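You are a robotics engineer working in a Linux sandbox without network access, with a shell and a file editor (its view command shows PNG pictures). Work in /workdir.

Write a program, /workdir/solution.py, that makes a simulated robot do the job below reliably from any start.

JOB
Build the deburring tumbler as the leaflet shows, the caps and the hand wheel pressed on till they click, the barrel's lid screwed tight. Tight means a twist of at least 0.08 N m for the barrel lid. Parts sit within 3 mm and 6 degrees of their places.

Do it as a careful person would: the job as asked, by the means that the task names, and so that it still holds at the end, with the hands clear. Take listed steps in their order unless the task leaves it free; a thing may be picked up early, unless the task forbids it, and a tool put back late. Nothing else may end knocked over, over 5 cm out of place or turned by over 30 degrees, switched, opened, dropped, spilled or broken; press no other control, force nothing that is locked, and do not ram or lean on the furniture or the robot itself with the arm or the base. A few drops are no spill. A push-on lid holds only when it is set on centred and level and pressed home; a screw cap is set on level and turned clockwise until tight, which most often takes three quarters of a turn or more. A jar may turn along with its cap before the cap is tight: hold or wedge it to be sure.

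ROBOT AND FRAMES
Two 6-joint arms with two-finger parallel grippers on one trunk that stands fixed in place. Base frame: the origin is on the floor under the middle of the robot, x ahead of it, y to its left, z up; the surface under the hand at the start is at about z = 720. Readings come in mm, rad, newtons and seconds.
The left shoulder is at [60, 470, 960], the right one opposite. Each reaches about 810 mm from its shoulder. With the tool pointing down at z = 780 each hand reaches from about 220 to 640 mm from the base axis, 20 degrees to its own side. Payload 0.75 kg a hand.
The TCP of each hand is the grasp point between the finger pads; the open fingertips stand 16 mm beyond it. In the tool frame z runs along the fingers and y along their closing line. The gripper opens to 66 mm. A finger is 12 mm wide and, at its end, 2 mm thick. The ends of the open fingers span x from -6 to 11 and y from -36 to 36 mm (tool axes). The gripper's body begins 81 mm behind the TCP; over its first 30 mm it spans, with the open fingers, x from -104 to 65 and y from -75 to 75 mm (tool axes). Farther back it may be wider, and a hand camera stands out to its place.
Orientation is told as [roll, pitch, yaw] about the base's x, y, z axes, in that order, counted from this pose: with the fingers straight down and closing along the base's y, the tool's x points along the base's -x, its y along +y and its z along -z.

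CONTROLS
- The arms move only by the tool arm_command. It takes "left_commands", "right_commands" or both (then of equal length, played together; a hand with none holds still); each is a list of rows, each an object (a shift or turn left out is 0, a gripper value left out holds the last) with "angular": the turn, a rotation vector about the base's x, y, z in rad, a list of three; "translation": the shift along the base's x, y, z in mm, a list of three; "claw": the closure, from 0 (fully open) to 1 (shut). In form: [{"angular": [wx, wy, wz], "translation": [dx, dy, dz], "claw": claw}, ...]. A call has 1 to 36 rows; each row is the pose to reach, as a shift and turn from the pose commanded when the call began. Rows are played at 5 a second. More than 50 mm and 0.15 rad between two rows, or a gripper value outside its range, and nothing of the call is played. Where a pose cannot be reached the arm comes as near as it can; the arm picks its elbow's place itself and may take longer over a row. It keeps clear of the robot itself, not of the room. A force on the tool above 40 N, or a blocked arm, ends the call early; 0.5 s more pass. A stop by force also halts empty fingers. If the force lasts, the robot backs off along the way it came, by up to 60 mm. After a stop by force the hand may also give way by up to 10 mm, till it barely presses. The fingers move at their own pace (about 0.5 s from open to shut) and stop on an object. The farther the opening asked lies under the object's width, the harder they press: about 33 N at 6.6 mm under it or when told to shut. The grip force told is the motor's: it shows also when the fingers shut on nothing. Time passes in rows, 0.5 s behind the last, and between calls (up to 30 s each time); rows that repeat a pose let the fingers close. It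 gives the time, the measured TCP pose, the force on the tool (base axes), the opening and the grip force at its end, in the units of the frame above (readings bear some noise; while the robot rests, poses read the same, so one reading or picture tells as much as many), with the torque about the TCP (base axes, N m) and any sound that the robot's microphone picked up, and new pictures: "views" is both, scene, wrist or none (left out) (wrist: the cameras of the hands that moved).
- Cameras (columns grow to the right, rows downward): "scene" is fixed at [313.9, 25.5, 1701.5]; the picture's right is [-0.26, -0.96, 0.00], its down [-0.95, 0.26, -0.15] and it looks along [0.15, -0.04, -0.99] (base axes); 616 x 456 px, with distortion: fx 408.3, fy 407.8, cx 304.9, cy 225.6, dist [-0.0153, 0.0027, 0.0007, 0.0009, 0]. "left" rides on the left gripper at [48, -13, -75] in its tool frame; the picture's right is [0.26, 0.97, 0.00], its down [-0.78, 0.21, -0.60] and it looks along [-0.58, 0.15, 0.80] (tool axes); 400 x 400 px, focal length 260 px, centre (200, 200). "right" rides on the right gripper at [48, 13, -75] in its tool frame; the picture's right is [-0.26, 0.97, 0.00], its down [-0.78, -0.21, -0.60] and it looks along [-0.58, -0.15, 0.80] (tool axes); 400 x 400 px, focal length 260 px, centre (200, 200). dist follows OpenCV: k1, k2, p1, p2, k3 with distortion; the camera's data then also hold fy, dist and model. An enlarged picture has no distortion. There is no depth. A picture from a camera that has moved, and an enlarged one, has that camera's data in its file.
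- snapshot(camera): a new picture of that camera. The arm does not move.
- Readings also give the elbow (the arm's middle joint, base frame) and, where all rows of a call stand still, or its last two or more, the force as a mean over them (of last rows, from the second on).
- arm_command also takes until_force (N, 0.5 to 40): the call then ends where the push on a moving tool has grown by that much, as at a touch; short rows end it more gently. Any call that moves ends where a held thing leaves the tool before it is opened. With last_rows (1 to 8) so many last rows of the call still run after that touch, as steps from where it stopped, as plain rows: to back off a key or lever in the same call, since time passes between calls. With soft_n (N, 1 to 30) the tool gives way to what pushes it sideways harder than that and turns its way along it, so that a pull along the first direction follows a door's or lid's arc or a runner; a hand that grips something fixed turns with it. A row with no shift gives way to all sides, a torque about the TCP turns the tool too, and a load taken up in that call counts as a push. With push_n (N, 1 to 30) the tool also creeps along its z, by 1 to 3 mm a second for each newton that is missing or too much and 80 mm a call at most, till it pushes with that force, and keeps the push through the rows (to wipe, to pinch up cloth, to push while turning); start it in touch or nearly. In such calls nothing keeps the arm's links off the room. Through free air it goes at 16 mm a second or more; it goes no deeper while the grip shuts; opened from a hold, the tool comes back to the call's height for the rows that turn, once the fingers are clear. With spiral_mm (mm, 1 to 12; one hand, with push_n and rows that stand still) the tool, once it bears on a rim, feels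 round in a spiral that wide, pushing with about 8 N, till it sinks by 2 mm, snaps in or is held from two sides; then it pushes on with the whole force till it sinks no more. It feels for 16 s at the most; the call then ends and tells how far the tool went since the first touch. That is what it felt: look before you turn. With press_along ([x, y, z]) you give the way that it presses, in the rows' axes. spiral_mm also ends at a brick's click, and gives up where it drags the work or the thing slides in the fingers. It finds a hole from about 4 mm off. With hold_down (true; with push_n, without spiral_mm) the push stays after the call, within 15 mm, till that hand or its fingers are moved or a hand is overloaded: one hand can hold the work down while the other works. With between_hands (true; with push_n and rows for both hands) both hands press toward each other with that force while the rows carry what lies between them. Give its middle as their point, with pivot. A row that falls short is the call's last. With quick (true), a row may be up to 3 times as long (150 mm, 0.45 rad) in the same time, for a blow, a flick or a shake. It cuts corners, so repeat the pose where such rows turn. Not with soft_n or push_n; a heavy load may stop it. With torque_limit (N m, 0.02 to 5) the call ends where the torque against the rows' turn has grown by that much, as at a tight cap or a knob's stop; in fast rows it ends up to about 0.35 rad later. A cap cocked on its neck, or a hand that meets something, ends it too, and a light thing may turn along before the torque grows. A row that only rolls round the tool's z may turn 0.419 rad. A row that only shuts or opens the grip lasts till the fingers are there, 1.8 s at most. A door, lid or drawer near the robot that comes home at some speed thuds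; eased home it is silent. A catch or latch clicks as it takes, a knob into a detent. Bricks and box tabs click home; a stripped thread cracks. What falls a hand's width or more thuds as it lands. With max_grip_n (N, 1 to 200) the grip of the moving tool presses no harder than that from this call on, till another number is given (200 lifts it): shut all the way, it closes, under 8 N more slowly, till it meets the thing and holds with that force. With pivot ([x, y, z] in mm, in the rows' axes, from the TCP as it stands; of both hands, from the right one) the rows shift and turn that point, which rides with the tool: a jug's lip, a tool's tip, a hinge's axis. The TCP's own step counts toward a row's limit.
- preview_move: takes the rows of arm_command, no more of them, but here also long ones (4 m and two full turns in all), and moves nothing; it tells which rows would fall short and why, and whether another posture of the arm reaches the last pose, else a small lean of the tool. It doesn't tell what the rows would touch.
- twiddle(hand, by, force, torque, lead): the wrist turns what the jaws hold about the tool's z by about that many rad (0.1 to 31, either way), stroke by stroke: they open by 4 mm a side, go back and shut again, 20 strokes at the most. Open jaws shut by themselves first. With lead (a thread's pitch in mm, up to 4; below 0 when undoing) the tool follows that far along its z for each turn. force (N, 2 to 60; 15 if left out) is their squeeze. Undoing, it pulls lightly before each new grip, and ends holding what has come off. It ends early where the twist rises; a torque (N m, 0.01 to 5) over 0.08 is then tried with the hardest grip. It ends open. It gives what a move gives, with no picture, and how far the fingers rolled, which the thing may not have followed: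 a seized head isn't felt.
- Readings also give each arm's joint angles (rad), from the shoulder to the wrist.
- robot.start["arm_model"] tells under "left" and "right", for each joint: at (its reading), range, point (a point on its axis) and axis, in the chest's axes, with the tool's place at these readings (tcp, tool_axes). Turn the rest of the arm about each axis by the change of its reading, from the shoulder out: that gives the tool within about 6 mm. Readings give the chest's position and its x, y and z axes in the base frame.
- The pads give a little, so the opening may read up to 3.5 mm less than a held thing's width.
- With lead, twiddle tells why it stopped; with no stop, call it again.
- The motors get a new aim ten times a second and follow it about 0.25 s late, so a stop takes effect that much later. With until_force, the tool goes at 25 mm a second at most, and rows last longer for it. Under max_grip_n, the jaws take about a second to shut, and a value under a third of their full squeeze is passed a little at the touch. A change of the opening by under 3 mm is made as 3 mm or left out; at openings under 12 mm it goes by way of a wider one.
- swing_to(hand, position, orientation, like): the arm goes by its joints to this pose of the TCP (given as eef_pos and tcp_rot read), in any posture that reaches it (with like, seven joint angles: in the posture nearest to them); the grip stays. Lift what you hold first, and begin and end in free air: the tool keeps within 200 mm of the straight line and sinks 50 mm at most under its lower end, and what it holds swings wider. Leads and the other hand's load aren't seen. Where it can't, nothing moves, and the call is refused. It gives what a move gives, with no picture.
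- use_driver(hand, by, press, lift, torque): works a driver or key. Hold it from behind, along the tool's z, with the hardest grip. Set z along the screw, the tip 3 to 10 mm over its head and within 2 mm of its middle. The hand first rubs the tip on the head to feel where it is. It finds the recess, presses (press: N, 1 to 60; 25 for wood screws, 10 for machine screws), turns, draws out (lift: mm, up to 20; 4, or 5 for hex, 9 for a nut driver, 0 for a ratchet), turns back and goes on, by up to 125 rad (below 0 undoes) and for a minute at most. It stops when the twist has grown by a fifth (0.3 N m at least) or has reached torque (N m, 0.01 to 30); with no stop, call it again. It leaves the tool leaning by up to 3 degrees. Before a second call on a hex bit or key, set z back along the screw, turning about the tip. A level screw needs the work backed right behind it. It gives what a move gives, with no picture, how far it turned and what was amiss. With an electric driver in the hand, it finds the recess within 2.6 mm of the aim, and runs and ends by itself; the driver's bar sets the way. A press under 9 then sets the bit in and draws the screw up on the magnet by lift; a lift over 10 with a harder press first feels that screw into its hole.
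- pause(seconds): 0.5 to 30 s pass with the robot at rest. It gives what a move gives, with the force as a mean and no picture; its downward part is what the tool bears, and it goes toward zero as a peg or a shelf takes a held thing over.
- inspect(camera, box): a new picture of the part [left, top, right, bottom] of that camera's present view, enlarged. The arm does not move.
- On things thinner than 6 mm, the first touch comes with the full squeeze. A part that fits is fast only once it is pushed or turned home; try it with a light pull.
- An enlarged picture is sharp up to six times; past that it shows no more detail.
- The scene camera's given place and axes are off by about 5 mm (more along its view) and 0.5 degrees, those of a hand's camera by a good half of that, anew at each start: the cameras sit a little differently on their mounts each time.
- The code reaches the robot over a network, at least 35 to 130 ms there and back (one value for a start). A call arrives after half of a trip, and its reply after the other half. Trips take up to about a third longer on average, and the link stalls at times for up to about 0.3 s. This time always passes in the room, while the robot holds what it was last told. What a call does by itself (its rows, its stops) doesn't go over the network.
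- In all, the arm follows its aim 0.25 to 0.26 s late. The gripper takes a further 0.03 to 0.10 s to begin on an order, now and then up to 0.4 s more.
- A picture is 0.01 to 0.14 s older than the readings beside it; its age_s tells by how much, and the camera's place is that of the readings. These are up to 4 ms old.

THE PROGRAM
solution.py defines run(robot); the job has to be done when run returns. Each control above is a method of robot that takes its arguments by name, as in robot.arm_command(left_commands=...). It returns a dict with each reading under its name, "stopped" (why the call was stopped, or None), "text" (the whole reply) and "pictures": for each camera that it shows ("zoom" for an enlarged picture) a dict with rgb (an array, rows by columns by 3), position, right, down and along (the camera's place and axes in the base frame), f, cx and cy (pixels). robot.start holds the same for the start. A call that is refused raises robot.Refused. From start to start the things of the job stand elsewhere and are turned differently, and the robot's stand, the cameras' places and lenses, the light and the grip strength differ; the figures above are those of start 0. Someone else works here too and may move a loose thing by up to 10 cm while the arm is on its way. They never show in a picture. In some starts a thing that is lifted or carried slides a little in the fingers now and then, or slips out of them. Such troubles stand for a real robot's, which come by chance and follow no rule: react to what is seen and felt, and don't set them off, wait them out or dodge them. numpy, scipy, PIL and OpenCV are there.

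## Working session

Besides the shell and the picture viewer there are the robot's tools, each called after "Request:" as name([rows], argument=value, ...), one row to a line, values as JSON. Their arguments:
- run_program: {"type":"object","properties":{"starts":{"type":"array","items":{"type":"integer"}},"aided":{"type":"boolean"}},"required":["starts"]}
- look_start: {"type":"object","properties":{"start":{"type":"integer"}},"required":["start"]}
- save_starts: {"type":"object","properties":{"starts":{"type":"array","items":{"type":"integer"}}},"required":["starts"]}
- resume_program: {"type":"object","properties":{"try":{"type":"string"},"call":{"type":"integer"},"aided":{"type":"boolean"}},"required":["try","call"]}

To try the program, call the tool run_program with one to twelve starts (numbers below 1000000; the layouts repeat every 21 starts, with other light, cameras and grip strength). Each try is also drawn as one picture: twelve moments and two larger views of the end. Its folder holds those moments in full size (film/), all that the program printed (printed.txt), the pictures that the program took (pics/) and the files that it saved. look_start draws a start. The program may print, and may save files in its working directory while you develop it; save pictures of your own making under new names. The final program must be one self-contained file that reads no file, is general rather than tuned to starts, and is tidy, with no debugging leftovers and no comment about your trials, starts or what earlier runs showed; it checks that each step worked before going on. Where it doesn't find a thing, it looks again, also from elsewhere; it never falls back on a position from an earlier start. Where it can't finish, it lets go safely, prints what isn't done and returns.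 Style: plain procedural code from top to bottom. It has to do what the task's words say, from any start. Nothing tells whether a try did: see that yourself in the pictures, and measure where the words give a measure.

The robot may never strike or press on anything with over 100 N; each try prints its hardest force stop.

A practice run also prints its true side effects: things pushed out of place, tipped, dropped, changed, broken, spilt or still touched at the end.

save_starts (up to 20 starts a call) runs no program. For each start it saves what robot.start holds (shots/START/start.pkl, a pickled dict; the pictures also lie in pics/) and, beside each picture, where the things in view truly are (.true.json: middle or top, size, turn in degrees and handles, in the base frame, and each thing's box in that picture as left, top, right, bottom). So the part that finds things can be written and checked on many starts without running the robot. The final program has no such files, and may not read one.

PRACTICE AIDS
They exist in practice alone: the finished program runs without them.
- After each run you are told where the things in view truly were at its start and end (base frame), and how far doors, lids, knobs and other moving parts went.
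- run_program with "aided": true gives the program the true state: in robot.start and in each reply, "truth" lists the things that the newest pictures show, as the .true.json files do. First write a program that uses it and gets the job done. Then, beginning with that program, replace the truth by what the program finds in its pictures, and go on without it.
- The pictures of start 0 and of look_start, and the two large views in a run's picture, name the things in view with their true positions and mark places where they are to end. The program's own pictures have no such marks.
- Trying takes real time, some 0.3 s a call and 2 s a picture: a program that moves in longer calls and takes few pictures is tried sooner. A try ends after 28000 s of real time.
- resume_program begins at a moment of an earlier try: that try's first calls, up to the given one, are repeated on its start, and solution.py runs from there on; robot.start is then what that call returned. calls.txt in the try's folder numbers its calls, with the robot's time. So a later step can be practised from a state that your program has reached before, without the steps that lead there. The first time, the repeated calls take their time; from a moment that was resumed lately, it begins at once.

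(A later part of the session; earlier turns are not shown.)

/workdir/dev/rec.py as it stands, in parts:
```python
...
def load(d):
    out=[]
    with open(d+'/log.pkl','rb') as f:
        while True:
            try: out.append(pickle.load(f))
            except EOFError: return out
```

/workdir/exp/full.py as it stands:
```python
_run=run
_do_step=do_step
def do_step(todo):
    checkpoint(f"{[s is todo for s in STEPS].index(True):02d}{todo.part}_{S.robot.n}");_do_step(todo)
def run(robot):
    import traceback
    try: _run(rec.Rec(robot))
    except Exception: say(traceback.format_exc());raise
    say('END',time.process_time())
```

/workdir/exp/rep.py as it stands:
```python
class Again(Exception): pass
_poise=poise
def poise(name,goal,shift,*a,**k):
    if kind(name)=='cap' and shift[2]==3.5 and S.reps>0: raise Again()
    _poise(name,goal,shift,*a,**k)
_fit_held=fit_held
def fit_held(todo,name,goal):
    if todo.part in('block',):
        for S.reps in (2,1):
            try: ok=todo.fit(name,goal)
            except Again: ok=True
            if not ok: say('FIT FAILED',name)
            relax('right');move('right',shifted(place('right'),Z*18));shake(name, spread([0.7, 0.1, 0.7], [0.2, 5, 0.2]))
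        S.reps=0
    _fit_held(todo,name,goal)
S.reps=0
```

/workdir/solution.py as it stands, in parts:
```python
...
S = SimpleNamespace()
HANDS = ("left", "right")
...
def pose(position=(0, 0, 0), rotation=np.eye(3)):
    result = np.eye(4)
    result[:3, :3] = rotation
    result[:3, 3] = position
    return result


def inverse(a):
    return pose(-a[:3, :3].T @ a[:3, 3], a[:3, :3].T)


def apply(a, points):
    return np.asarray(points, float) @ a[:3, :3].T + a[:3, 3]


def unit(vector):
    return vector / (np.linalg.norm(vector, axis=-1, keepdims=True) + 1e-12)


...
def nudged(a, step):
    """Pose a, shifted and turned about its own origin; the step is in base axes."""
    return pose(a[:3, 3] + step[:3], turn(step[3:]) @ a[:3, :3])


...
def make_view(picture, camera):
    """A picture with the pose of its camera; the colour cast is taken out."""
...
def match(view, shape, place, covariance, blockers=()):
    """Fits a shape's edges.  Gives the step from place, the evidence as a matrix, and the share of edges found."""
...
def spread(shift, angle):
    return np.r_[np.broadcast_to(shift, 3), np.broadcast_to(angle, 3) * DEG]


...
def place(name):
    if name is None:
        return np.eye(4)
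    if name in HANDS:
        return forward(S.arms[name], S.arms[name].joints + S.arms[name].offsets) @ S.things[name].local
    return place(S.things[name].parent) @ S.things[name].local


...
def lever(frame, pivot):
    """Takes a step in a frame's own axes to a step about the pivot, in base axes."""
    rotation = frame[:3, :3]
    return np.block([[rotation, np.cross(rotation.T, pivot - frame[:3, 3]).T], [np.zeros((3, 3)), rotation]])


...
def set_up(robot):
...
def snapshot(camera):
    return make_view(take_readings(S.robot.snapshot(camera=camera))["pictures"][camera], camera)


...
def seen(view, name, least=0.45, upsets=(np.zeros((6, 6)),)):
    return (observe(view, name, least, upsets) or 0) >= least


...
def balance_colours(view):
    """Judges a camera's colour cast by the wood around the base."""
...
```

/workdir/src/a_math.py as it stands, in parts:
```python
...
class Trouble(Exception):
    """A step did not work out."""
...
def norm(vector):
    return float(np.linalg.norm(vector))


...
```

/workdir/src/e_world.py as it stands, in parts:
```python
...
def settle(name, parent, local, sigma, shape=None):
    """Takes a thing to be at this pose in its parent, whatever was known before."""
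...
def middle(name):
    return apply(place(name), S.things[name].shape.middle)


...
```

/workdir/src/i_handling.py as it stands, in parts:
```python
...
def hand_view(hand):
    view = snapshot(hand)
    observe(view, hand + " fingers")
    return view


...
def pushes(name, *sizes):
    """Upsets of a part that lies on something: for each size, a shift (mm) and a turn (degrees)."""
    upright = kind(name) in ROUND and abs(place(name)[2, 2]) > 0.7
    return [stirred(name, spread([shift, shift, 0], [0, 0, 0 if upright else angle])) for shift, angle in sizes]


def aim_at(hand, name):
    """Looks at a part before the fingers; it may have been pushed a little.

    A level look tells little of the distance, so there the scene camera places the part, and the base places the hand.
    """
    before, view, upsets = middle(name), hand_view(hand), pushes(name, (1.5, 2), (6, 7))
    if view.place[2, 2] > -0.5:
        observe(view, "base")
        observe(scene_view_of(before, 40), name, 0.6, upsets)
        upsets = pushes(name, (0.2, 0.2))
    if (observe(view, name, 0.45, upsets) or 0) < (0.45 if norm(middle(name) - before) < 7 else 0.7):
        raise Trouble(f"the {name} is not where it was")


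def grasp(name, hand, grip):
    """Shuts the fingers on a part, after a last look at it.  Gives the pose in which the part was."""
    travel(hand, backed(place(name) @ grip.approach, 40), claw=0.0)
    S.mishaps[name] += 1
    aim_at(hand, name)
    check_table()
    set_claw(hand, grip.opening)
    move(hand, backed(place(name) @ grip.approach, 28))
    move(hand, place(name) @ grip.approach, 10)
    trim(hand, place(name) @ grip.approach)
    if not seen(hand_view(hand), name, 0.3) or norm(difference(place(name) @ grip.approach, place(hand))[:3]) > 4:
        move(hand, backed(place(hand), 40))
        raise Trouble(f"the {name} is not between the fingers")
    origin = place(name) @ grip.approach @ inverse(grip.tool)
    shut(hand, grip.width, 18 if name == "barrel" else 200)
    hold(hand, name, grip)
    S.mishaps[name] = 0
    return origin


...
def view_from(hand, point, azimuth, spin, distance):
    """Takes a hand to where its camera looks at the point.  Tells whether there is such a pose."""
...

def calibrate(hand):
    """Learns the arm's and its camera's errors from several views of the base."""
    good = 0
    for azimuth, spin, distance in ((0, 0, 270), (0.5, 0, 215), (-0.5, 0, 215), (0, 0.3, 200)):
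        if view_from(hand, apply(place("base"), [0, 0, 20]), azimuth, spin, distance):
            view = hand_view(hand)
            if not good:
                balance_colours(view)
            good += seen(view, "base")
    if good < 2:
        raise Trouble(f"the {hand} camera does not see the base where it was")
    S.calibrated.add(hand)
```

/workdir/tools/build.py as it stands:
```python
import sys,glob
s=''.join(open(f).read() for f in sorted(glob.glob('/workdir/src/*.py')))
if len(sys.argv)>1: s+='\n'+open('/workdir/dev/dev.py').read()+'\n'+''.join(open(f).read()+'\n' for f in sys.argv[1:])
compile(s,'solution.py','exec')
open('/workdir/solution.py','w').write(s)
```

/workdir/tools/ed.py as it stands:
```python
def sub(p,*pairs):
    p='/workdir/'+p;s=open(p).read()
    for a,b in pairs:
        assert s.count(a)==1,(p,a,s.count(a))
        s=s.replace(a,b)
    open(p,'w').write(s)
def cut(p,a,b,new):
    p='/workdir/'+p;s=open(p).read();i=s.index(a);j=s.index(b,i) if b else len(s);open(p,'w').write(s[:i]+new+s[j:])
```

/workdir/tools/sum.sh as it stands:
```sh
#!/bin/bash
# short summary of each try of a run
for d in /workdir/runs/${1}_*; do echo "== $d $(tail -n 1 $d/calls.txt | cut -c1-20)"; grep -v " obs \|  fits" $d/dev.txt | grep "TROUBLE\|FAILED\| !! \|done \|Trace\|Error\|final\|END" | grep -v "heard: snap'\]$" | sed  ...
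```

```bash
cd /workdir && python3 - <<'E'
exec(open('/workdir/tools/ed.py').read())
cut('src/i_handling.py','def calibrate(','    if good < 2:','''def mount_camera(view, hand):
    """Places a hand's camera by the fingers in its picture.  Their long edges fit anywhere on a line; the tips decide."""
    view.place, fits = place(hand + " camera"), []
    for slide in range(-12, 13, 3):
        frame = place(hand) @ pose(unit(np.array([1, 0, 3])) * slide)
        errors = lever(frame, frame[:3, 3]) * spread([3, 3, 1.5], 0.3)
        change, _, share, _ = match(view, S.things[hand + " fingers"].shape, frame, errors @ errors.T)
        fits.append((share, nudged(frame, change)))
    S.things[hand + " camera"].local = inverse(max(fits, key=lambda fit: fit[0])[1]) @ view.place


def calibrate(hand):
    """Learns the arm's and its camera's errors from several views of the base."""
    good = 0
    for azimuth, spin, distance in ((0, 0, 270), (0.5, 0, 215), (-0.5, 0, 215), (0, 0.3, 200)):
        if view_from(hand, apply(place("base"), [0, 0, 20]), azimuth, spin, distance):
            view = snapshot(hand)
            if not good:
                mount_camera(view, hand)
                balance_colours(view)
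            observe(view, hand + " fingers")
            good += seen(view, "base")
''')
E
python3 tools/build.py exp/full.py; cat > /tmp/t.py <<'E'
import types,glob
exec(open('/workdir/solution.py').read())
observe=_observe
def pic(p):
    j=json.load(open(p[:-4]+'.json'));return j
for d in sorted(glob.glob('/workdir/runs/03[79]*')+glob.glob('/workdir/runs/044*')):
    f=sorted(glob.glob(d+'/cp_13lid*'))
    if not f: continue
    fin=pickle.load(open(f[0],'rb'))[1]['things'];L=rec.load(d);q=L[0][3]
    for h in HANDS:q['pictures'][h]['rgb']=np.zeros((400,400,3),'uint8')
    q['pictures']['scene']['rgb']=np.zeros((456,616,3),'uint8')
    out=[]
    for h in HANDS:
        set_up(SimpleNamespace(start=q))
        P=[p for p in sorted(glob.glob(d+f'/pics/*_{h}.png')) if not p.split('/')[-1].startswith('000')][:4]
        shots=[l[3]['pictures'][h] for l in L if l[1]=='snapshot' and h in l[3]['pictures']][:4]
        sh=[]
        for k,(p,s) in enumerate(zip(P,shots)):
            s['rgb']=np.array(Image.open(p).convert('RGB'));view=make_view(s,h)
            if k==0: mount_camera(view,h)
            sh.append(round(observe(view,h+' fingers'),2))
        t=S.things[h+' camera']
        out.append(f"{h} {(t.local[:3,3]-fin[h+' camera'].local[:3,3]).round(1)} {np.sqrt(S.covariance[t.slot,t.slot][2,2]):.2f} {min(sh)} {max(sh)}")
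    print(d[14:],*out)
E
python3 /tmp/t.py 2>&1| tail -20
```

```text
037_start23 left [ 0.  -0.2  0.2] 0.20 0.93 0.99 right [-0.1  0.1  0.2] 0.20 0.93 0.98
037_start26 left [0.  0.2 0. ] 0.19 0.97 0.98 right [ 0.  -0.4 -0.1] 0.20 0.94 0.99
037_start28 left [0.2 0.3 0.2] 0.18 0.92 0.99 right [-0.1  0.2  0. ] 0.19 0.97 0.99
037_start29 left [0.  0.1 0.1] 0.19 0.9 0.98 right [ 0.  -0.1  0. ] 0.18 0.95 0.99
037_start31 left [0.  0.  0.1] 0.20 0.96 1.0 right [-0.   0.1  0. ] 0.19 0.93 0.99
037_start32 left [ 0.1 -0.   0.2] 0.19 0.97 0.99 right [-0.2 -0.  -0.1] 0.20 0.96 0.99
037_start33 left [ 0.2 -0.1  0.3] 0.19 0.96 0.96 right [0.4 0.4 4. ] 0.18 0.94 0.99
037_start34 left [-0.2  0.2 -0. ] 0.20 0.96 0.98 right [-0.  -0.1  0.1] 0.20 0.92 0.97
039_start35 left [0.1 0.3 0.1] 0.18 0.93 0.97 right [ 0.  -0.2  0.1] 0.18 0.95 0.98
039_start36 left [0.1 0.  0.3] 0.18 0.94 0.97 right [ 0.1 -0.5  0.1] 0.19 0.95 0.98
039_start37 left [-0.  -0.   0.1] 0.18 0.92 0.97 right [-0.  -0.1 -0. ] 0.19 0.95 0.98
039_start38 left [0.1 0.  0.2] 0.18 0.96 1.0 right [-0.   0.1 -0. ] 0.18 0.94 0.96
039_start39 left [-0.1  0.1  0.1] 0.19 0.95 1.0 right [ 0.1 -0.4 -0.3] 0.26 0.96 0.98
039_start40 left [ 0.3 -0.   0.3] 0.19 0.97 0.98 right [0.1 0.1 0.1] 0.17 0.95 0.99
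044_start137 left [ 0.1 -0.   0.2] 0.19 0.96 0.99 right [-0.   0.3  0.1] 0.19 0.94 0.98
044_start42 left [0.1 0.2 0.1] 0.19 0.91 1.0 right [-0.   0.1  0. ] 0.19 0.96 0.98
044_start43 left [-0.   0.1 -0.1] 0.20 0.94 0.99 right [0.1 0.4 1.1] 0.19 0.9 0.99
044_start44 left [ 0.9 -0.6  6.3] 0.16 0.95 0.98 right [-0.   0.4  0.5] 0.18 0.92 0.97
```

```bash
cd /workdir && python3 - <<'E'
exec(open('/workdir/tools/ed.py').read())
sub('src/i_handling.py',('''    S.things[hand + " camera"].local = inverse(max(fits, key=lambda fit: fit[0])[1]) @ view.place
''','''    settle(hand + " camera", hand, inverse(max(fits, key=lambda fit: fit[0])[1]) @ view.place, spread(1.5, 0.3))
'''),('pushes(name, (0.2, 0.2))','pushes(name, (0.4, 0.4))'))
E
python3 tools/build.py exp/rep.py exp/full.py
```

```text
(no output)
```

Request:
run_program(starts=[46,47,48,49], aided=true)

```text
start 46: the program ran to its end; ended at 1507 s after 1083 calls; force stops 0; side effects: none; picture: runs/047_start46/film.png
truly, at the start (base frame, mm): chip pan middle [360.0, -35.0, 730.0], turned -137.0 degrees; bearing block middle [620.0, 134.0, 743.0], turned -154.0 degrees; bearing block middle [493.0, 90.0, 743.0], turned -117.0 degrees; bearing block middle [579.0, 100.0, 743.0], turned -120.0 degrees; bearing block middle [550.0, 56.0, 743.0], turned -107.0 degrees; drive roller middle [629.0, -131.0, 740.0], turned 139.0 degrees; idle roller middle [674.0, -155.0, 740.0], turned 139.0 degrees; tumbler barrel middle [634.0, 6.0, 769.0], turned 59.0 degrees; bearing cap middle [288.0, -260.0, 726.0], turned -151.0 degrees; bearing cap middle [291.0, -114.0, 726.0], turned -119.0 degrees; bearing cap middle [298.0, -197.0, 726.0], turned -99.0 degrees; bearing cap middle [385.0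, -202.0, 726.0], turned -131.0 degrees; hand wheel middle [543.0, -256.0, 729.0], turned 56.0 degrees; barrel lid middle [419.0, -288.0, 727.0], turned 34.0 degrees; tumbler base middle [491.0, -110.0, 730.0], turned -135.0 degrees; leaflet middle [703.0, -325.0, 853.0], turned -136.0 degrees
truly, at the end (base frame, mm): chip pan middle [490.0, -110.0, 740.0], turned -135.0 degrees; bearing block middle [456.0, -175.0, 753.0], turned -135.0 degrees; bearing block middle [558.0, -74.0, 753.0], turned -135.0 degrees; bearing block middle [527.0, -44.0, 753.0], turned -135.0 degrees; bearing block middle [425.0, -146.0, 753.0], turned -134.0 degrees; drive roller middle [468.0, -103.0, 767.0], turned -45.0 degrees; idle roller middle [506.0, -125.0, 767.0], turned -45.0 degrees; tumbler barrel middle [495.0, -106.0, 797.0], turned 135.0 degrees; bearing cap middle [527.0, -44.0, 773.0], turned 45.0 degrees; bearing cap middle [425.0, -146.0, 773.0], turned -134.0 degrees; bearing cap middle [456.0, -175.0, 773.0], turned -135.0 degrees; bearing cap middle [558.0, -74.0, 773.0], turned -135.0 degrees; hand wheel middle [404.0, -166.0, 767.0], turned 135.0 degrees; barrel lid middle [526.0, -75.0, 797.0], turned 135.0 degrees; leaflet middle [703.0, -325.0, 853.0], turned -136.0 degrees; tumbler base middle [491.0, -110.0, 730.0], turned -135.0 degrees
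Trouble: the cap 1 is not where it was
Trouble: the barrel is not where it was
Trouble: the lid is not where it was
Trouble: the lid is not where it was
Trouble: the lid is not where it was
Trouble: the lid is not where it was
Trouble: the lid is not where it was
The tumbler is built.

start 47: the program ran to its end; ended at 24 s after 31 calls; force stops 0; side effects: none; picture: runs/047_start47/film.png
truly, at the start (base frame, mm): chip pan middle [426.0, 12.0, 730.0], turned -134.0 degrees; bearing block middle [562.0, 150.0, 743.0], turned -115.0 degrees; bearing block middle [519.0, 102.0, 743.0], turned -143.0 degrees; bearing block middle [601.0, 116.0, 743.0], turned -137.0 degrees; bearing block middle [541.0, 60.0, 743.0], turned -129.0 degrees; drive roller middle [587.0, -165.0, 740.0], turned 137.0 degrees; idle roller middle [631.0, -192.0, 740.0], turned 137.0 degrees; tumbler barrel middle [658.0, 15.0, 769.0], turned 77.0 degrees; bearing cap middle [244.0, -158.0, 726.0], turned -144.0 degrees; bearing cap middle [282.0, -89.0, 726.0], turned -124.0 degrees; bearing cap middle [326.0, -209.0, 726.0], turned -115.0 degrees; bearing cap middle [346.0, -128.0, 726.0], turned -148.0 degrees; hand wheel middle [500.0, -274.0, 729.0], turned 75.0 degrees; barrel lid middle [349.0, -287.0, 727.0], turned 76.0 degrees; tumbler base middle [491.0, -110.0, 730.0], turned -135.0 degrees; roller rest middle [612.0, -174.0, 731.0], turned -133.0 degrees
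truly, at the end (base frame, mm): chip pan middle [426.0, 12.0, 730.0], turned -134.0 degrees; bearing block middle [562.0, 150.0, 743.0], turned -115.0 degrees; bearing block middle [519.0, 102.0, 743.0], turned -143.0 degrees; bearing block middle [601.0, 116.0, 743.0], turned -137.0 degrees; bearing block middle [541.0, 60.0, 743.0], turned -129.0 degrees; drive roller middle [587.0, -165.0, 740.0], turned 137.0 degrees; idle roller middle [631.0, -192.0, 740.0], turned 137.0 degrees; tumbler barrel middle [658.0, 15.0, 769.0], turned 77.0 degrees; bearing cap middle [244.0, -158.0, 726.0], turned -144.0 degrees; bearing cap middle [282.0, -89.0, 726.0], turned -124.0 degrees; bearing cap middle [326.0, -209.0, 726.0], turned -115.0 degrees; bearing cap middle [346.0, -128.0, 726.0], turned -148.0 degrees; hand wheel middle [500.0, -274.0, 729.0], turned 75.0 degrees; barrel lid middle [349.0, -287.0, 727.0], turned 76.0 degrees; leaflet middle [684.0, -344.0, 853.0], turned -134.0 degrees; tumbler base middle [491.0, -110.0, 730.0], turned -135.0 degrees
Trouble: the leaflet is not to be seen
Trouble: the leaflet is not to be seen
Trouble: the leaflet is not to be seen
Trouble: the leaflet is not to be seen
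Trouble: the leaflet is not to be seen
Trouble: the leaflet is not to be seen
Not done: pan, block, block, block, block, drive, idle, cap, cap, cap, cap, wheel, barrel, lid

start 48: the program ran to its end; ended at 1229 s after 925 calls; force stops 0; side effects: none; picture: runs/047_start48/film.png
truly, at the start (base frame, mm): chip pan middle [417.0, -20.0, 730.0], turned -123.0 degrees; bearing block middle [522.0, 30.0, 743.0], turned -127.0 degrees; bearing block middle [533.0, 120.0, 743.0], turned -133.0 degrees; bearing block middle [623.0, 96.0, 743.0], turned -122.0 degrees; bearing block middle [583.0, -10.0, 743.0], turned -129.0 degrees; drive roller middle [566.0, -197.0, 740.0], turned 140.0 degrees; idle roller middle [611.0, -221.0, 740.0], turned 140.0 degrees; tumbler barrel middle [649.0, -44.0, 769.0], turned 34.0 degrees; bearing cap middle [251.0, -231.0, 726.0], turned -123.0 degrees; bearing cap middle [349.0, -80.0, 726.0], turned -97.0 degrees; bearing cap middle [313.0, -193.0, 726.0], turned -141.0 degrees; bearing cap middle [346.0, -149.0, 726.0], turned -168.0 degrees; hand wheel middle [396.0, -236.0, 729.0], turned 59.0 degrees; barrel lid middle [344.0, -277.0, 727.0], turned 71.0 degrees; tumbler base middle [491.0, -110.0, 730.0], turned -135.0 degrees; roller rest middle [592.0, -204.0, 731.0], turned -130.0 degrees
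truly, at the end (base frame, mm): chip pan middle [490.0, -110.0, 740.0], turned -135.0 degrees; bearing block middle [527.0, -44.0, 753.0], turned -135.0 degrees; bearing block middle [557.0, -74.0, 753.0], turned -135.0 degrees; bearing block middle [456.0, -176.0, 753.0], turned -135.0 degrees; bearing block middle [425.0, -146.0, 753.0], turned -135.0 degrees; drive roller middle [469.0, -102.0, 767.0], turned 135.0 degrees; idle roller middle [506.0, -125.0, 767.0], turned 135.0 degrees; tumbler barrel middle [496.0, -105.0, 797.0], turned 135.0 degrees; bearing cap middle [456.0, -176.0, 773.0], turned -135.0 degrees; bearing cap middle [425.0, -146.0, 773.0], turned -135.0 degrees; bearing cap middle [557.0, -74.0, 773.0], turned -135.0 degrees; bearing cap middle [527.0, -44.0, 773.0], turned -135.0 degrees; hand wheel middle [406.0, -165.0, 767.0], turned 135.0 degrees; barrel lid middle [528.0, -73.0, 797.0], turned 135.0 degrees; roller rest middle [592.0, -204.0, 731.0], turned -130.0 degrees; leaflet middle [710.0, -328.0, 853.0], turned -135.0 degrees
The tumbler is built.

start 49: the program ran to its end; ended at 1314 s after 989 calls; force stops 0; side effects: none; picture: runs/047_start49/film.png
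truly, at the start (base frame, mm): chip pan middle [427.0, 27.0, 730.0], turned -140.0 degrees; bearing block middle [595.0, 145.0, 743.0], turned -112.0 degrees; bearing block middle [539.0, 115.0, 743.0], turned -132.0 degrees; bearing block middle [637.0, 100.0, 743.0], turned -150.0 degrees; bearing block middle [584.0, 45.0, 743.0], turned -135.0 degrees; drive roller middle [563.0, -203.0, 740.0], turned 149.0 degrees; idle roller middle [611.0, -219.0, 740.0], turned 149.0 degrees; tumbler barrel middle [662.0, -75.0, 769.0], turned 22.0 degrees; bearing cap middle [266.0, -222.0, 726.0], turned -143.0 degrees; bearing cap middle [363.0, -75.0, 726.0], turned -118.0 degrees; bearing cap middle [290.0, -179.0, 726.0], turned -160.0 degrees; bearing cap middle [331.0, -208.0, 726.0], turned -142.0 degrees; hand wheel middle [375.0, -259.0, 729.0], turned 55.0 degrees; barrel lid middle [400.0, -333.0, 727.0], turned 34.0 degrees; tumbler base middle [491.0, -110.0, 730.0], turned -135.0 degrees; roller rest middle [589.0, -206.0, 731.0], turned -121.0 degrees
truly, at the end (base frame, mm): chip pan middle [490.0, -110.0, 740.0], turned -135.0 degrees; bearing block middle [455.0, -176.0, 753.0], turned -135.0 degrees; bearing block middle [527.0, -44.0, 753.0], turned -135.0 degrees; bearing block middle [557.0, -74.0, 753.0], turned -135.0 degrees; bearing block middle [425.0, -146.0, 753.0], turned -135.0 degrees; drive roller middle [468.0, -103.0, 767.0], turned 135.0 degrees; idle roller middle [506.0, -125.0, 767.0], turned 135.0 degrees; tumbler barrel middle [495.0, -107.0, 798.0], turned 135.0 degrees; bearing cap middle [527.0, -44.0, 773.0], turned 45.0 degrees; bearing cap middle [425.0, -146.0, 773.0], turned -135.0 degrees; bearing cap middle [455.0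, -176.0, 773.0], turned -135.0 degrees; bearing cap middle [557.0, -74.0, 773.0], turned -135.0 degrees; hand wheel middle [405.0, -166.0, 767.0], turned 135.0 degrees; barrel lid middle [526.0, -75.0, 798.0], turned 135.0 degrees; roller rest middle [590.0, -206.0, 731.0], turned -121.0 degrees; leaflet middle [710.0, -328.0, 853.0], turned -135.0 degrees
Trouble: the block 4 does not go into its place
The tumbler is built.
```

```bash
cd /workdir; W=150 tools/sum.sh 047 | head -50
```

```text
== /workdir/runs/047_start46 1083 1506.9 s arm_co
[163] FIT FAILED block 1
[244] FIT FAILED block 4
[597] TROUBLE the cap 1 is not where it was
[703] done wheel [ 99.  -21.2  47. ] yaw -45.0 tilt 90 
[730] TROUBLE the barrel is not where it was
[770] done barrel [-9.9  0.  79. ] yaw -31.0 tilt 88 
[794] TROUBLE the lid is not where it was
[856] done barrel [-8.5  0.  77. ] yaw -45.0 tilt 90 
[860] TROUBLE the lid is not where it was
[875] TROUBLE the lid is not where it was
[890] TROUBLE the lid is not where it was
[905] TROUBLE the lid is not where it was
[1066] final height 85.42867427195505 True
[1073] done lid [-49.5   0.   77. ] yaw 135.0 tilt 90 
== /workdir/runs/047_start47 31 24.1 s arm_comman
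[9] TROUBLE the leaflet is not to be seen
[13] TROUBLE the leaflet is not to be seen
[17] TROUBLE the leaflet is not to be seen
[21] TROUBLE the leaflet is not to be seen
[25] TROUBLE the leaflet is not to be seen
[29] TROUBLE the leaflet is not to be seen
[31] END 2.197058177
== /workdir/runs/047_start48 925 1228.7 s arm_com
[665] done wheel [ 98.3 -20.5  47. ] yaw 135.0 tilt 90 
[714] done barrel [-5.7  0.  77. ] yaw -45.0 tilt 90 
[885] final height 85.20251808260048 True
[890] done lid [-48.8  -0.7  77. ] yaw 137.0 tilt 91 
[925] END 74.954142496
== /workdir/runs/047_start49 989 1314.3 s arm_com
[327] FIT FAILED block 4
[342] FIT FAILED block 4
[357] FIT FAILED block 4
[359] TROUBLE the block 4 does not go into its place
[779] done wheel [ 99.7 -20.5  47. ] yaw 135.0 tilt 90 
[805] done barrel [-7.1  0.  77. ] yaw -46.0 tilt 90 
[974] final height 86.02094292301508 True
[979] done lid [-49.5   0.   78. ] yaw 135.0 tilt 90 
[989] END 75.38864438
```

```bash
cd /workdir; ls runs/047_start47/pics | head -8 | tr '\n' ' '; python3 - <<'E'
from PIL import Image
im=Image.open('runs/047_start47/pics/000_scene.png').convert('RGB').resize((1232,912),Image.BICUBIC);im.save('v/a.jpg',quality=88)
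E
sed -n '/^\[71[0-9]\]/,/^\[876\]/p' runs/047_start46/dev.txt | grep -v -E "obs scene .* (cap|wheel|block)|in place (cap|wheel)|guide" | cut -c1-140 | head -90
```

```text
000_left.json 000_left.png 000_right.json 000_right.png 000_scene.json 000_scene.png 008_scene.json 008_scene.png [716]   obs left 259 barrel 0.88 [ 0.33 -1.52  0.71 -0.14  0.19  0.04] sd [0.81 0.81 0.67 0.25 0.26 0.27]
[719]   obs left 259 barrel 0.87 [-0.11 -0.18  0.3   0.01  0.31  0.01] sd [0.9  0.79 0.5  0.56 0.63 0.41]
[719] hold barrel True [ 0.04 -0.2   1.12  0.09  0.3  -0.16]
[721]   obs left 259 barrel 0.91 [ 0.02  0.03 -0.02  0.08  0.04  0.  ] sd [0.42 0.43 0.17 0.33 0.31 0.46]
[721] hold barrel True [ 0.07 -0.17  1.11  0.08  0.38 -0.15]
[729]   obs left 259 base 0.67 [ 0.79  1.32 -0.42  0.07  0.05  0.2 ] sd [1.28 1.26 1.21 0.27 0.28 0.31]
[730]   obs scene 3607 barrel 0.87 [ 1.53 -3.07  0.03  0.01  0.   -0.  ] sd [0.76 0.68 1.1  0.07 0.08 0.08]
[730]   obs left 259 barrel 0.26 [-0.  0.  0. -0.  0.  0.] sd [0.7  0.59 0.43 0.17 0.16 0.19]
[730] TROUBLE the barrel is not where it was
[735]   obs scene 3607 base 0.79 [-0.16 -0.14 -0.21  0.02  0.01 -0.12] sd [0.84 0.77 1.01 0.07 0.07 0.42]
[737]   obs scene 3604 lid 0.93 [ 0.01 -0.01 -0.03  0.   -0.    0.  ] sd [0.34 0.33 0.96 0.07 0.08 0.07]
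[741]   obs right 259 base 0.69 [ 0.03 -1.06  0.2  -0.12 -0.05 -0.1 ] sd [0.88 1.   0.88 0.26 0.26 0.28]
[743]   obs right 259 base 0.52 [-0.51 -1.96  0.45 -0.19 -0.   -0.26] sd [0.95 1.11 1.07 0.26 0.26 0.28]
[744] track barrel 3 1.57 [np.float64(1.38), np.float64(1.38), np.float64(1.38), np.float64(1.38), np.float64(1.38), np.float64(1.38), np.fl
[744] track barrel 3 0.84 [np.float64(0.54), np.float64(0.56), np.float64(0.45), np.float64(0.46), np.float64(0.54), np.float64(0.39), np.fl
[744] tracked barrel 1.38 [   4.99 -142.85   -0.03    0.04    0.01 -169.22] TRUE tumbler barrel [   3.5 -140.7   49. ] yaw 44.0 tilt 0 base 
[744] survey [] [('barrel', '[   4.99 -142.85   -0.03    0.04    0.01 -169.22]'), ('lid', '[177.17  74.74   0.08   0.02  -0.02 -67.41]')]
[744] checkpoint 12barrel_744
[744] ==== take barrel right False 56 1.4 [   4.99 -142.85   -0.03    0.04    0.01 -169.22]
[746]   obs right 259 base 0.64 [-0.11 -0.04 -0.36 -0.03  0.07 -0.  ] sd [0.9  1.08 1.   0.26 0.26 0.28]
[747]   obs scene 3607 barrel 0.89 [ 2.13 -1.02  0.01  0.01 -0.01  0.  ] sd [1.59 1.56 0.96 0.07 0.08 3.  ]
[747]   obs right 259 barrel 0.92 [-1.14 -0.38  1.11  0.05  0.36  0.01] sd [0.75 0.59 0.48 0.24 0.19 3.01]
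[754]   obs right 259 barrel 0.97 [-0.6  -0.39  0.42 -0.02  0.    0.03] sd [0.62 0.63 0.54 0.23 0.2  3.  ]
[757]   obs right 259 barrel 0.95 [ 0.09 -0.25 -0.19 -0.12  0.01  0.01] sd [0.68 0.84 0.45 0.64 0.53 0.4 ]
[757] hold barrel True [-0.14 -0.22 -1.33  0.    0.   -0.06]
[759]   obs right 259 barrel 0.85 [ 0.08  0.23 -0.55  0.36 -0.34 -0.07] sd [0.28 0.2  0.43 0.4  0.43 0.24]
[759] hold barrel True [-0.27 -0.11 -0.76 -0.01 -0.49  0.01]
[761]   obs right 259 base 0.97 [-0.38  0.48  0.09  0.09  0.05  0.17] sd [0.92 0.93 0.72 0.26 0.26 0.29]
[761]   obs right 259 barrel 0.85 [-0.18 -0.26  0.44 -0.2   0.19  0.04] sd [0.26 0.22 0.47 0.46 0.47 0.24]
[761] hold barrel True [-0.03 -0.16 -1.24 -0.   -0.21 -0.03]
[762] hover [-0.56 -0.71  6.53]
[764] swivel [ 4.06 -0.52  6.99] [-8.0, -5.8, 3.4]
[765] swivel [-0.23  0.3  -0.87] [-12.6, -10.4, 5.6]
[766] swivel [-0.76  0.51 -1.17] [-6.8, -4.4, 10.5]
[770]   obs right 259 base 0.95 [-0.5   0.27  0.04  0.05  0.09  0.17] sd [0.83 0.84 0.72 0.25 0.25 0.26]
[770]   obs right 259 barrel 0.96 [-0.49 -1.03 -3.91  0.4  -0.47  0.62] sd [1.19 1.17 0.64 1.01 1.01 1.01]
[770] in place barrel 0.9562540751745946 1.42 [ 39.43  -0.19  78.65   0.24 -88.95   0.32]
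[770] done barrel TRUE tumbler barrel [-9.9  0.  79. ] yaw -31.0 tilt 88 base [491.0, -110.0, 730.0] -135.0
[770] checkpoint 13lid_770
[770] ==== take lid right True 33 4.7 [177.26  74.57   0.07   0.02  -0.02 -67.51]
[772]   obs right 259 lid 0.87 [ 2.75 -0.4   0.1  -0.01 -0.05 -0.01] sd [0.84 0.79 0.73 0.25 0.26 0.26]
[778]   obs right 259 lid 0.86 [-0.08 -0.09 -0.11  0.01 -0.01  0.  ] sd [0.63 0.55 0.64 0.25 0.25 0.26]
[781]   obs right 259 lid 0.85 [-0.29 -0.28 -0.38  0.16 -0.38 -0.  ] sd [0.5  0.31 0.6  0.49 0.69 0.4 ]
[781] hold lid True [-0.01 -0.11 -0.28  0.03 -0.63 -0.  ]
[783]   obs right 259 lid 0.78 [-0.   -0.06  0.03  0.08 -0.09 -0.  ] sd [0.32 0.35 0.52 0.92 0.72 0.45]
[783] hold lid True [ 0.04 -0.14 -0.32  0.06 -0.74 -0.01]
[790]   obs right 259 lid 0.86 [ 0.34 -0.07 -0.11 -0.01 -0.01 -0.  ] sd [0.98 0.97 0.71 0.26 0.26 0.26]
[790] ==== take lid left False 33 3.5 [  -2.06 -147.28   -0.09    0.     -0.02   10.26]
[793]   obs left 259 base 0.87 [-1.65 -0.56  3.23 -0.5  -0.06 -0.23] sd [1.26 1.16 1.3  0.27 0.28 0.31]
[794]   obs scene 3604 lid 0.87 [ 1.86  0.86 -0.04  0.    0.   -0.01] sd [0.81 0.74 0.92 0.06 0.07 0.07]
[794]   obs left 259 lid 0.28 [-0.  0.  0.  0. -0.  0.] sd [0.56 0.84 0.35 0.18 0.18 0.2 ]
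[794] TROUBLE the lid is not where it was
[799]   obs scene 3563 base 0.75 [ 0.35 -0.31 -0.04  0.01  0.01  0.01] sd [0.81 0.75 0.88 0.06 0.07 0.42]
[800]   obs scene 3613 barrel 0.93 [ 0.22  1.24  0.09 -0.09  0.08 -0.42] sd [0.73 0.68 1.11 1.34 1.38 0.32]
[800] in place barrel 0.9287155653970735 1.75 [ 38.4   -0.91  78.71  -0.07 -89.07  -0.03]
[802]   obs right 259 base 0.87 [-0.34  0.13  0.69  0.12 -0.05  0.17] sd [1.02 1.02 0.74 0.26 0.26 0.29]
[802]   obs right 259 barrel 0.94 [ 0.5  -0.97  0.15  0.07 -0.02  0.52] sd [0.56 0.37 1.17 1.73 1.7  0.3 ]
[802] in place barrel 0.9366413999513913 1.66 [ 38.69   0.08  78.83   0.31 -89.02   0.38]
[804]   obs right 259 base 0.41 [-0.9   0.99 -0.06  0.13  0.14  0.11] sd [0.99 1.02 0.74 0.25 0.25 0.27]
[804]   obs right 259 barrel 0.76 [-0.22  0.64 -0.24  0.24 -0.31 -0.16] sd [0.41 0.43 0.7  1.96 2.02 0.29]
[804] in place barrel 0.7596469617243881 1.77 [ 38.39  -0.49  78.56   0.2  -88.62   0.21]
[806]   obs scene 3609 barrel 0.94 [-0.38  0.42  0.13 -0.08  0.16 -0.27] sd [0.63 0.36 1.18 2.26 2.27 0.34]
[807]   obs scene 3609 lid 0.83 [-0.02 -0.01 -0.01  0.   -0.    0.  ] sd [0.29 0.18 0.83 0.06 0.07 0.07]
[807] survey [] [('barrel', '[ 38.37  -1.03  78.65  -0.05 -88.79   0.04]'), ('lid', '[  -4.03 -147.02   -0.11    0.03   -0.01 -100.25]')]
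[807] checkpoint 12barrel_807
[807] ==== take barrel right True 56 8.1 [ 38.37  -1.03  78.65  -0.05 -88.79   0.04]
[809]   obs right 259 barrel 0.83 [ 0.35 -0.38 -0.02  0.13 -0.04  0.45] sd [0.87 0.8  1.15 2.35 2.32 0.37]
[816]   obs right 259 barrel 0.78 [ 0.13  0.04 -0.51  0.1  -0.37  0.04] sd [0.54 0.52 0.59 2.28 2.33 0.26]
[819]   obs right 259 barrel 0.78 [-0.2   0.12 -0.16  0.22 -0.2  -0.32] sd [0.44 0.44 0.77 0.59 0.58 0.4 ]
[819] hold barrel True [ 0.34  0.22  0.34  0.08 -0.57  0.3 ]
[821]   obs right 259 barrel 0.71 [-0.02  0.01 -0.07 -0.01  0.01 -0.02] sd [0.22 0.2  0.3  0.35 0.35 0.17]
[821] hold barrel True [ 0.37  0.24  0.4   0.08 -0.55  0.33]
[828]   obs right 259 barrel 0.78 [-0.58  0.21  0.51 -0.03  0.05  0.08] sd [0.96 0.99 0.74 0.26 0.25 0.26]
[828] ==== take barrel right False 56 1.1 [ 167.24 -125.89   28.04    0.44  -90.02    0.42]
[830]   obs right 259 barrel 0.86 [-0.99 -1.22  0.04 -0.05  0.05  0.24] sd [0.97 0.97 0.8  0.26 0.26 0.38]
[836]   obs right 259 barrel 0.79 [-0.06 -0.18 -0.35  0.04 -0.02 -0.03] sd [0.55 0.54 0.6  0.25 0.25 0.28]
[839]   obs right 259 barrel 0.81 [-0.62 -0.45  0.09 -0.08  0.07 -0.15] sd [0.48 0.48 0.96 0.59 0.59 0.4 ]
[839] hold barrel True [ 0.22  0.13  1.04 -0.03 -0.23  0.15]
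[841]   obs right 259 barrel 0.77 [-0.44 -0.13  0.31 -0.06  0.14 -0.16] sd [0.34 0.22 0.49 0.43 0.45 0.26]
[841] hold barrel True [ 0.58  0.35  0.67 -0.07 -0.1   0.32]
[843]   obs right 259 base 0.97 [-0.49  0.56  0.1   0.1   0.07  0.11] sd [0.92 0.92 0.68 0.25 0.25 0.29]
[843]   obs right 259 barrel 0.81 [-0.15 -0.06  0.11  0.    0.03 -0.06] sd [0.27 0.25 0.5  0.46 0.46 0.25]
[843] hold barrel True [ 0.71  0.41  0.54 -0.08 -0.07  0.38]
[848] hover [-0.57  0.4   8.94]
[850] swivel [ 2.54 -0.1   6.56] [-8.1, -7.3, 2.6]
[851] swivel [-0.81 -0.07 -1.57] [-11.3, -9.1, 4.6]
[852] swivel [-1.81 -0.35 -2.12] [5.8, 4.4, 14.0]
[856]   obs right 259 base 0.96 [-0.55 -0.19  0.21 -0.03  0.07  0.09] sd [0.83 0.83 0.7  0.24 0.24 0.25]
[856]   obs right 259 barrel 0.94 [-0.4  -0.05 -2.25 -0.11  0.11  0.09] sd [1.18 1.18 0.63 1.01 1.01 1.01]
[856] in place barrel 0.9446773060035907 1.07 [ 40.09  -0.17  77.97  -0.07 -90.21   0.07]
```

View /workdir/v/a.jpg

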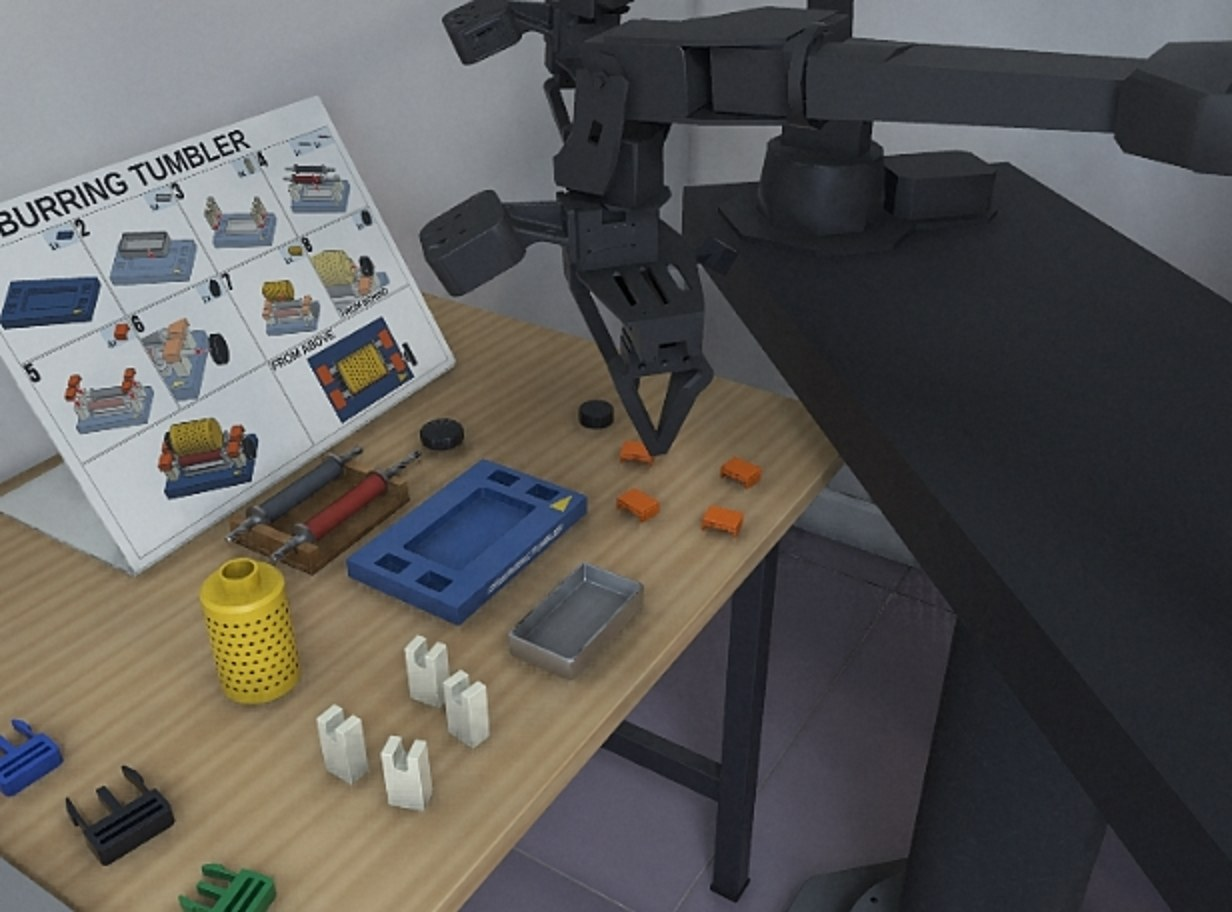

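```bash
cd /workdir && python3 - <<'E'
exec(open('/workdir/tools/ed.py').read())
cut('src/i_handling.py','def aim_at(','def grasp(','''def aim_at(hand, name):
    """Looks at a part before the fingers; it may have been pushed a little."""
    before = middle(name)
    share = observe(hand_view(hand), name, 0.45, pushes(name, (1.5, 2), (6, 7))) or 0
    if share < (0.45 if norm(middle(name) - before) < 7 else 0.7):
        raise Trouble(f"the {name} is not where it was")


''')
E
python3 tools/build.py exp/full.py; ls dev exp tools | tr '\n' ' '
```

```text
dev: __pycache__ dev.py fake.py kin.py lib0.py load.py pics.py rec.py replay.py vis0.py  exp: common.py d1.py e1.py e10.py e11.py e12.py e13.py e2.py e3.py e4.py e5.py e6.py e7.py e8.py e9.py full.py rep.py res.py  tools: basefit.py build.py calib0.py calib1.py caps.py colstat.py det.py dims.py ed.py feas.py feas2.py fing.py fing2.py hand.py lay.py log.sh mont.py ov.py rect.py rect2.py res.sh sinks.py slack2.py slack3.py slides.py stiff.py sum.sh sys2.py sys3.py sys4.py sys5.py sys6.py sys7.py sysid.py t1.py t2.py t3.py t4.py tr.py 
```

Request:
save_starts(starts=[43,47,50,51,52,53,54,55,56,57,58,59,60,61,63,64,65,66,67,68])

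```text
shots/43: start.pkl, pics/000_scene.true.json, pics/000_right.true.json, pics/000_left.true.json
shots/47: start.pkl, pics/000_scene.true.json, pics/000_right.true.json, pics/000_left.true.json
shots/50: start.pkl, pics/000_scene.true.json, pics/000_right.true.json, pics/000_left.true.json
shots/51: start.pkl, pics/000_scene.true.json, pics/000_right.true.json, pics/000_left.true.json
shots/52: start.pkl, pics/000_scene.true.json, pics/000_right.true.json, pics/000_left.true.json
shots/53: start.pkl, pics/000_scene.true.json, pics/000_right.true.json, pics/000_left.true.json
shots/54: start.pkl, pics/000_scene.true.json, pics/000_right.true.json, pics/000_left.true.json
shots/55: start.pkl, pics/000_scene.true.json, pics/000_right.true.json, pics/000_left.true.json
shots/56: start.pkl, pics/000_scene.true.json, pics/000_right.true.json, pics/000_left.true.json
shots/57: start.pkl, pics/000_scene.true.json, pics/000_right.true.json, pics/000_left.true.json
shots/58: start.pkl, pics/000_scene.true.json, pics/000_right.true.json, pics/000_left.true.json
shots/59: start.pkl, pics/000_scene.true.json, pics/000_right.true.json, pics/000_left.true.json
shots/60: start.pkl, pics/000_scene.true.json, pics/000_right.true.json, pics/000_left.true.json
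shots/61: start.pkl, pics/000_scene.true.json, pics/000_right.true.json, pics/000_left.true.json
shots/63: start.pkl, pics/000_scene.true.json, pics/000_right.true.json, pics/000_left.true.json
shots/64: start.pkl, pics/000_scene.true.json, pics/000_right.true.json, pics/000_left.true.json
shots/65: start.pkl, pics/000_scene.true.json, pics/000_right.true.json, pics/000_left.true.json
shots/66: start.pkl, pics/000_scene.true.json, pics/000_right.true.json, pics/000_left.true.json
shots/67: start.pkl, pics/000_scene.true.json, pics/000_right.true.json, pics/000_left.true.json
shots/68: start.pkl, pics/000_scene.true.json, pics/000_right.true.json, pics/000_left.true.json
```

Request:
save_starts(starts=[69,70,71,72,73,74,75,76,77,78,79,80,81,82,84,85,86,87,88,89])

```text
shots/69: start.pkl, pics/000_scene.true.json, pics/000_right.true.json, pics/000_left.true.json
shots/70: start.pkl, pics/000_scene.true.json, pics/000_right.true.json, pics/000_left.true.json
shots/71: start.pkl, pics/000_scene.true.json, pics/000_right.true.json, pics/000_left.true.json
shots/72: start.pkl, pics/000_scene.true.json, pics/000_right.true.json, pics/000_left.true.json
shots/73: start.pkl, pics/000_scene.true.json, pics/000_right.true.json, pics/000_left.true.json
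shots/74: start.pkl, pics/000_scene.true.json, pics/000_right.true.json, pics/000_left.true.json
shots/75: start.pkl, pics/000_scene.true.json, pics/000_right.true.json, pics/000_left.true.json
shots/76: start.pkl, pics/000_scene.true.json, pics/000_right.true.json, pics/000_left.true.json
shots/77: start.pkl, pics/000_scene.true.json, pics/000_right.true.json, pics/000_left.true.json
shots/78: start.pkl, pics/000_scene.true.json, pics/000_right.true.json, pics/000_left.true.json
shots/79: start.pkl, pics/000_scene.true.json, pics/000_right.true.json, pics/000_left.true.json
shots/80: start.pkl, pics/000_scene.true.json, pics/000_right.true.json, pics/000_left.true.json
shots/81: start.pkl, pics/000_scene.true.json, pics/000_right.true.json, pics/000_left.true.json
shots/82: start.pkl, pics/000_scene.true.json, pics/000_right.true.json, pics/000_left.true.json
shots/84: start.pkl, pics/000_scene.true.json, pics/000_right.true.json, pics/000_left.true.json
shots/85: start.pkl, pics/000_scene.true.json, pics/000_right.true.json, pics/000_left.true.json
shots/86: start.pkl, pics/000_scene.true.json, pics/000_right.true.json, pics/000_left.true.json
shots/87: start.pkl, pics/000_scene.true.json, pics/000_right.true.json, pics/000_left.true.json
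shots/88: start.pkl, pics/000_scene.true.json, pics/000_right.true.json, pics/000_left.true.json
shots/89: start.pkl, pics/000_scene.true.json, pics/000_right.true.json, pics/000_left.true.json
```

```bash
cd /workdir && cat > tools/cams.py <<'E'
import pickle,glob,numpy as np
n=0
for p in sorted(glob.glob('/workdir/shots/*/start.pkl'),key=lambda p:int(p.split('/')[-2])):
    s=pickle.load(open(p,'rb'))['pictures']['scene'];n+=1
    if s['along'][2]>-.9: print(p.split('/')[-2],np.round(s['position']),np.round(s['along'],2),round(s['f']),s['rgb'].shape)
print(n)
E
python3 tools/cams.py
```

```text
43 [ 631.  598. 1364.] [-0.25 -0.74 -0.62] 584 (456, 616, 3)
47 [ 548.  678. 1303.] [-0.19 -0.83 -0.53] 587 (456, 616, 3)
58 [ 787.  534. 1314.] [-0.46 -0.69 -0.56] 520 (456, 616, 3)
79 [ 447.  603. 1389.] [-0.05 -0.79 -0.62] 595 (456, 616, 3)
120
```

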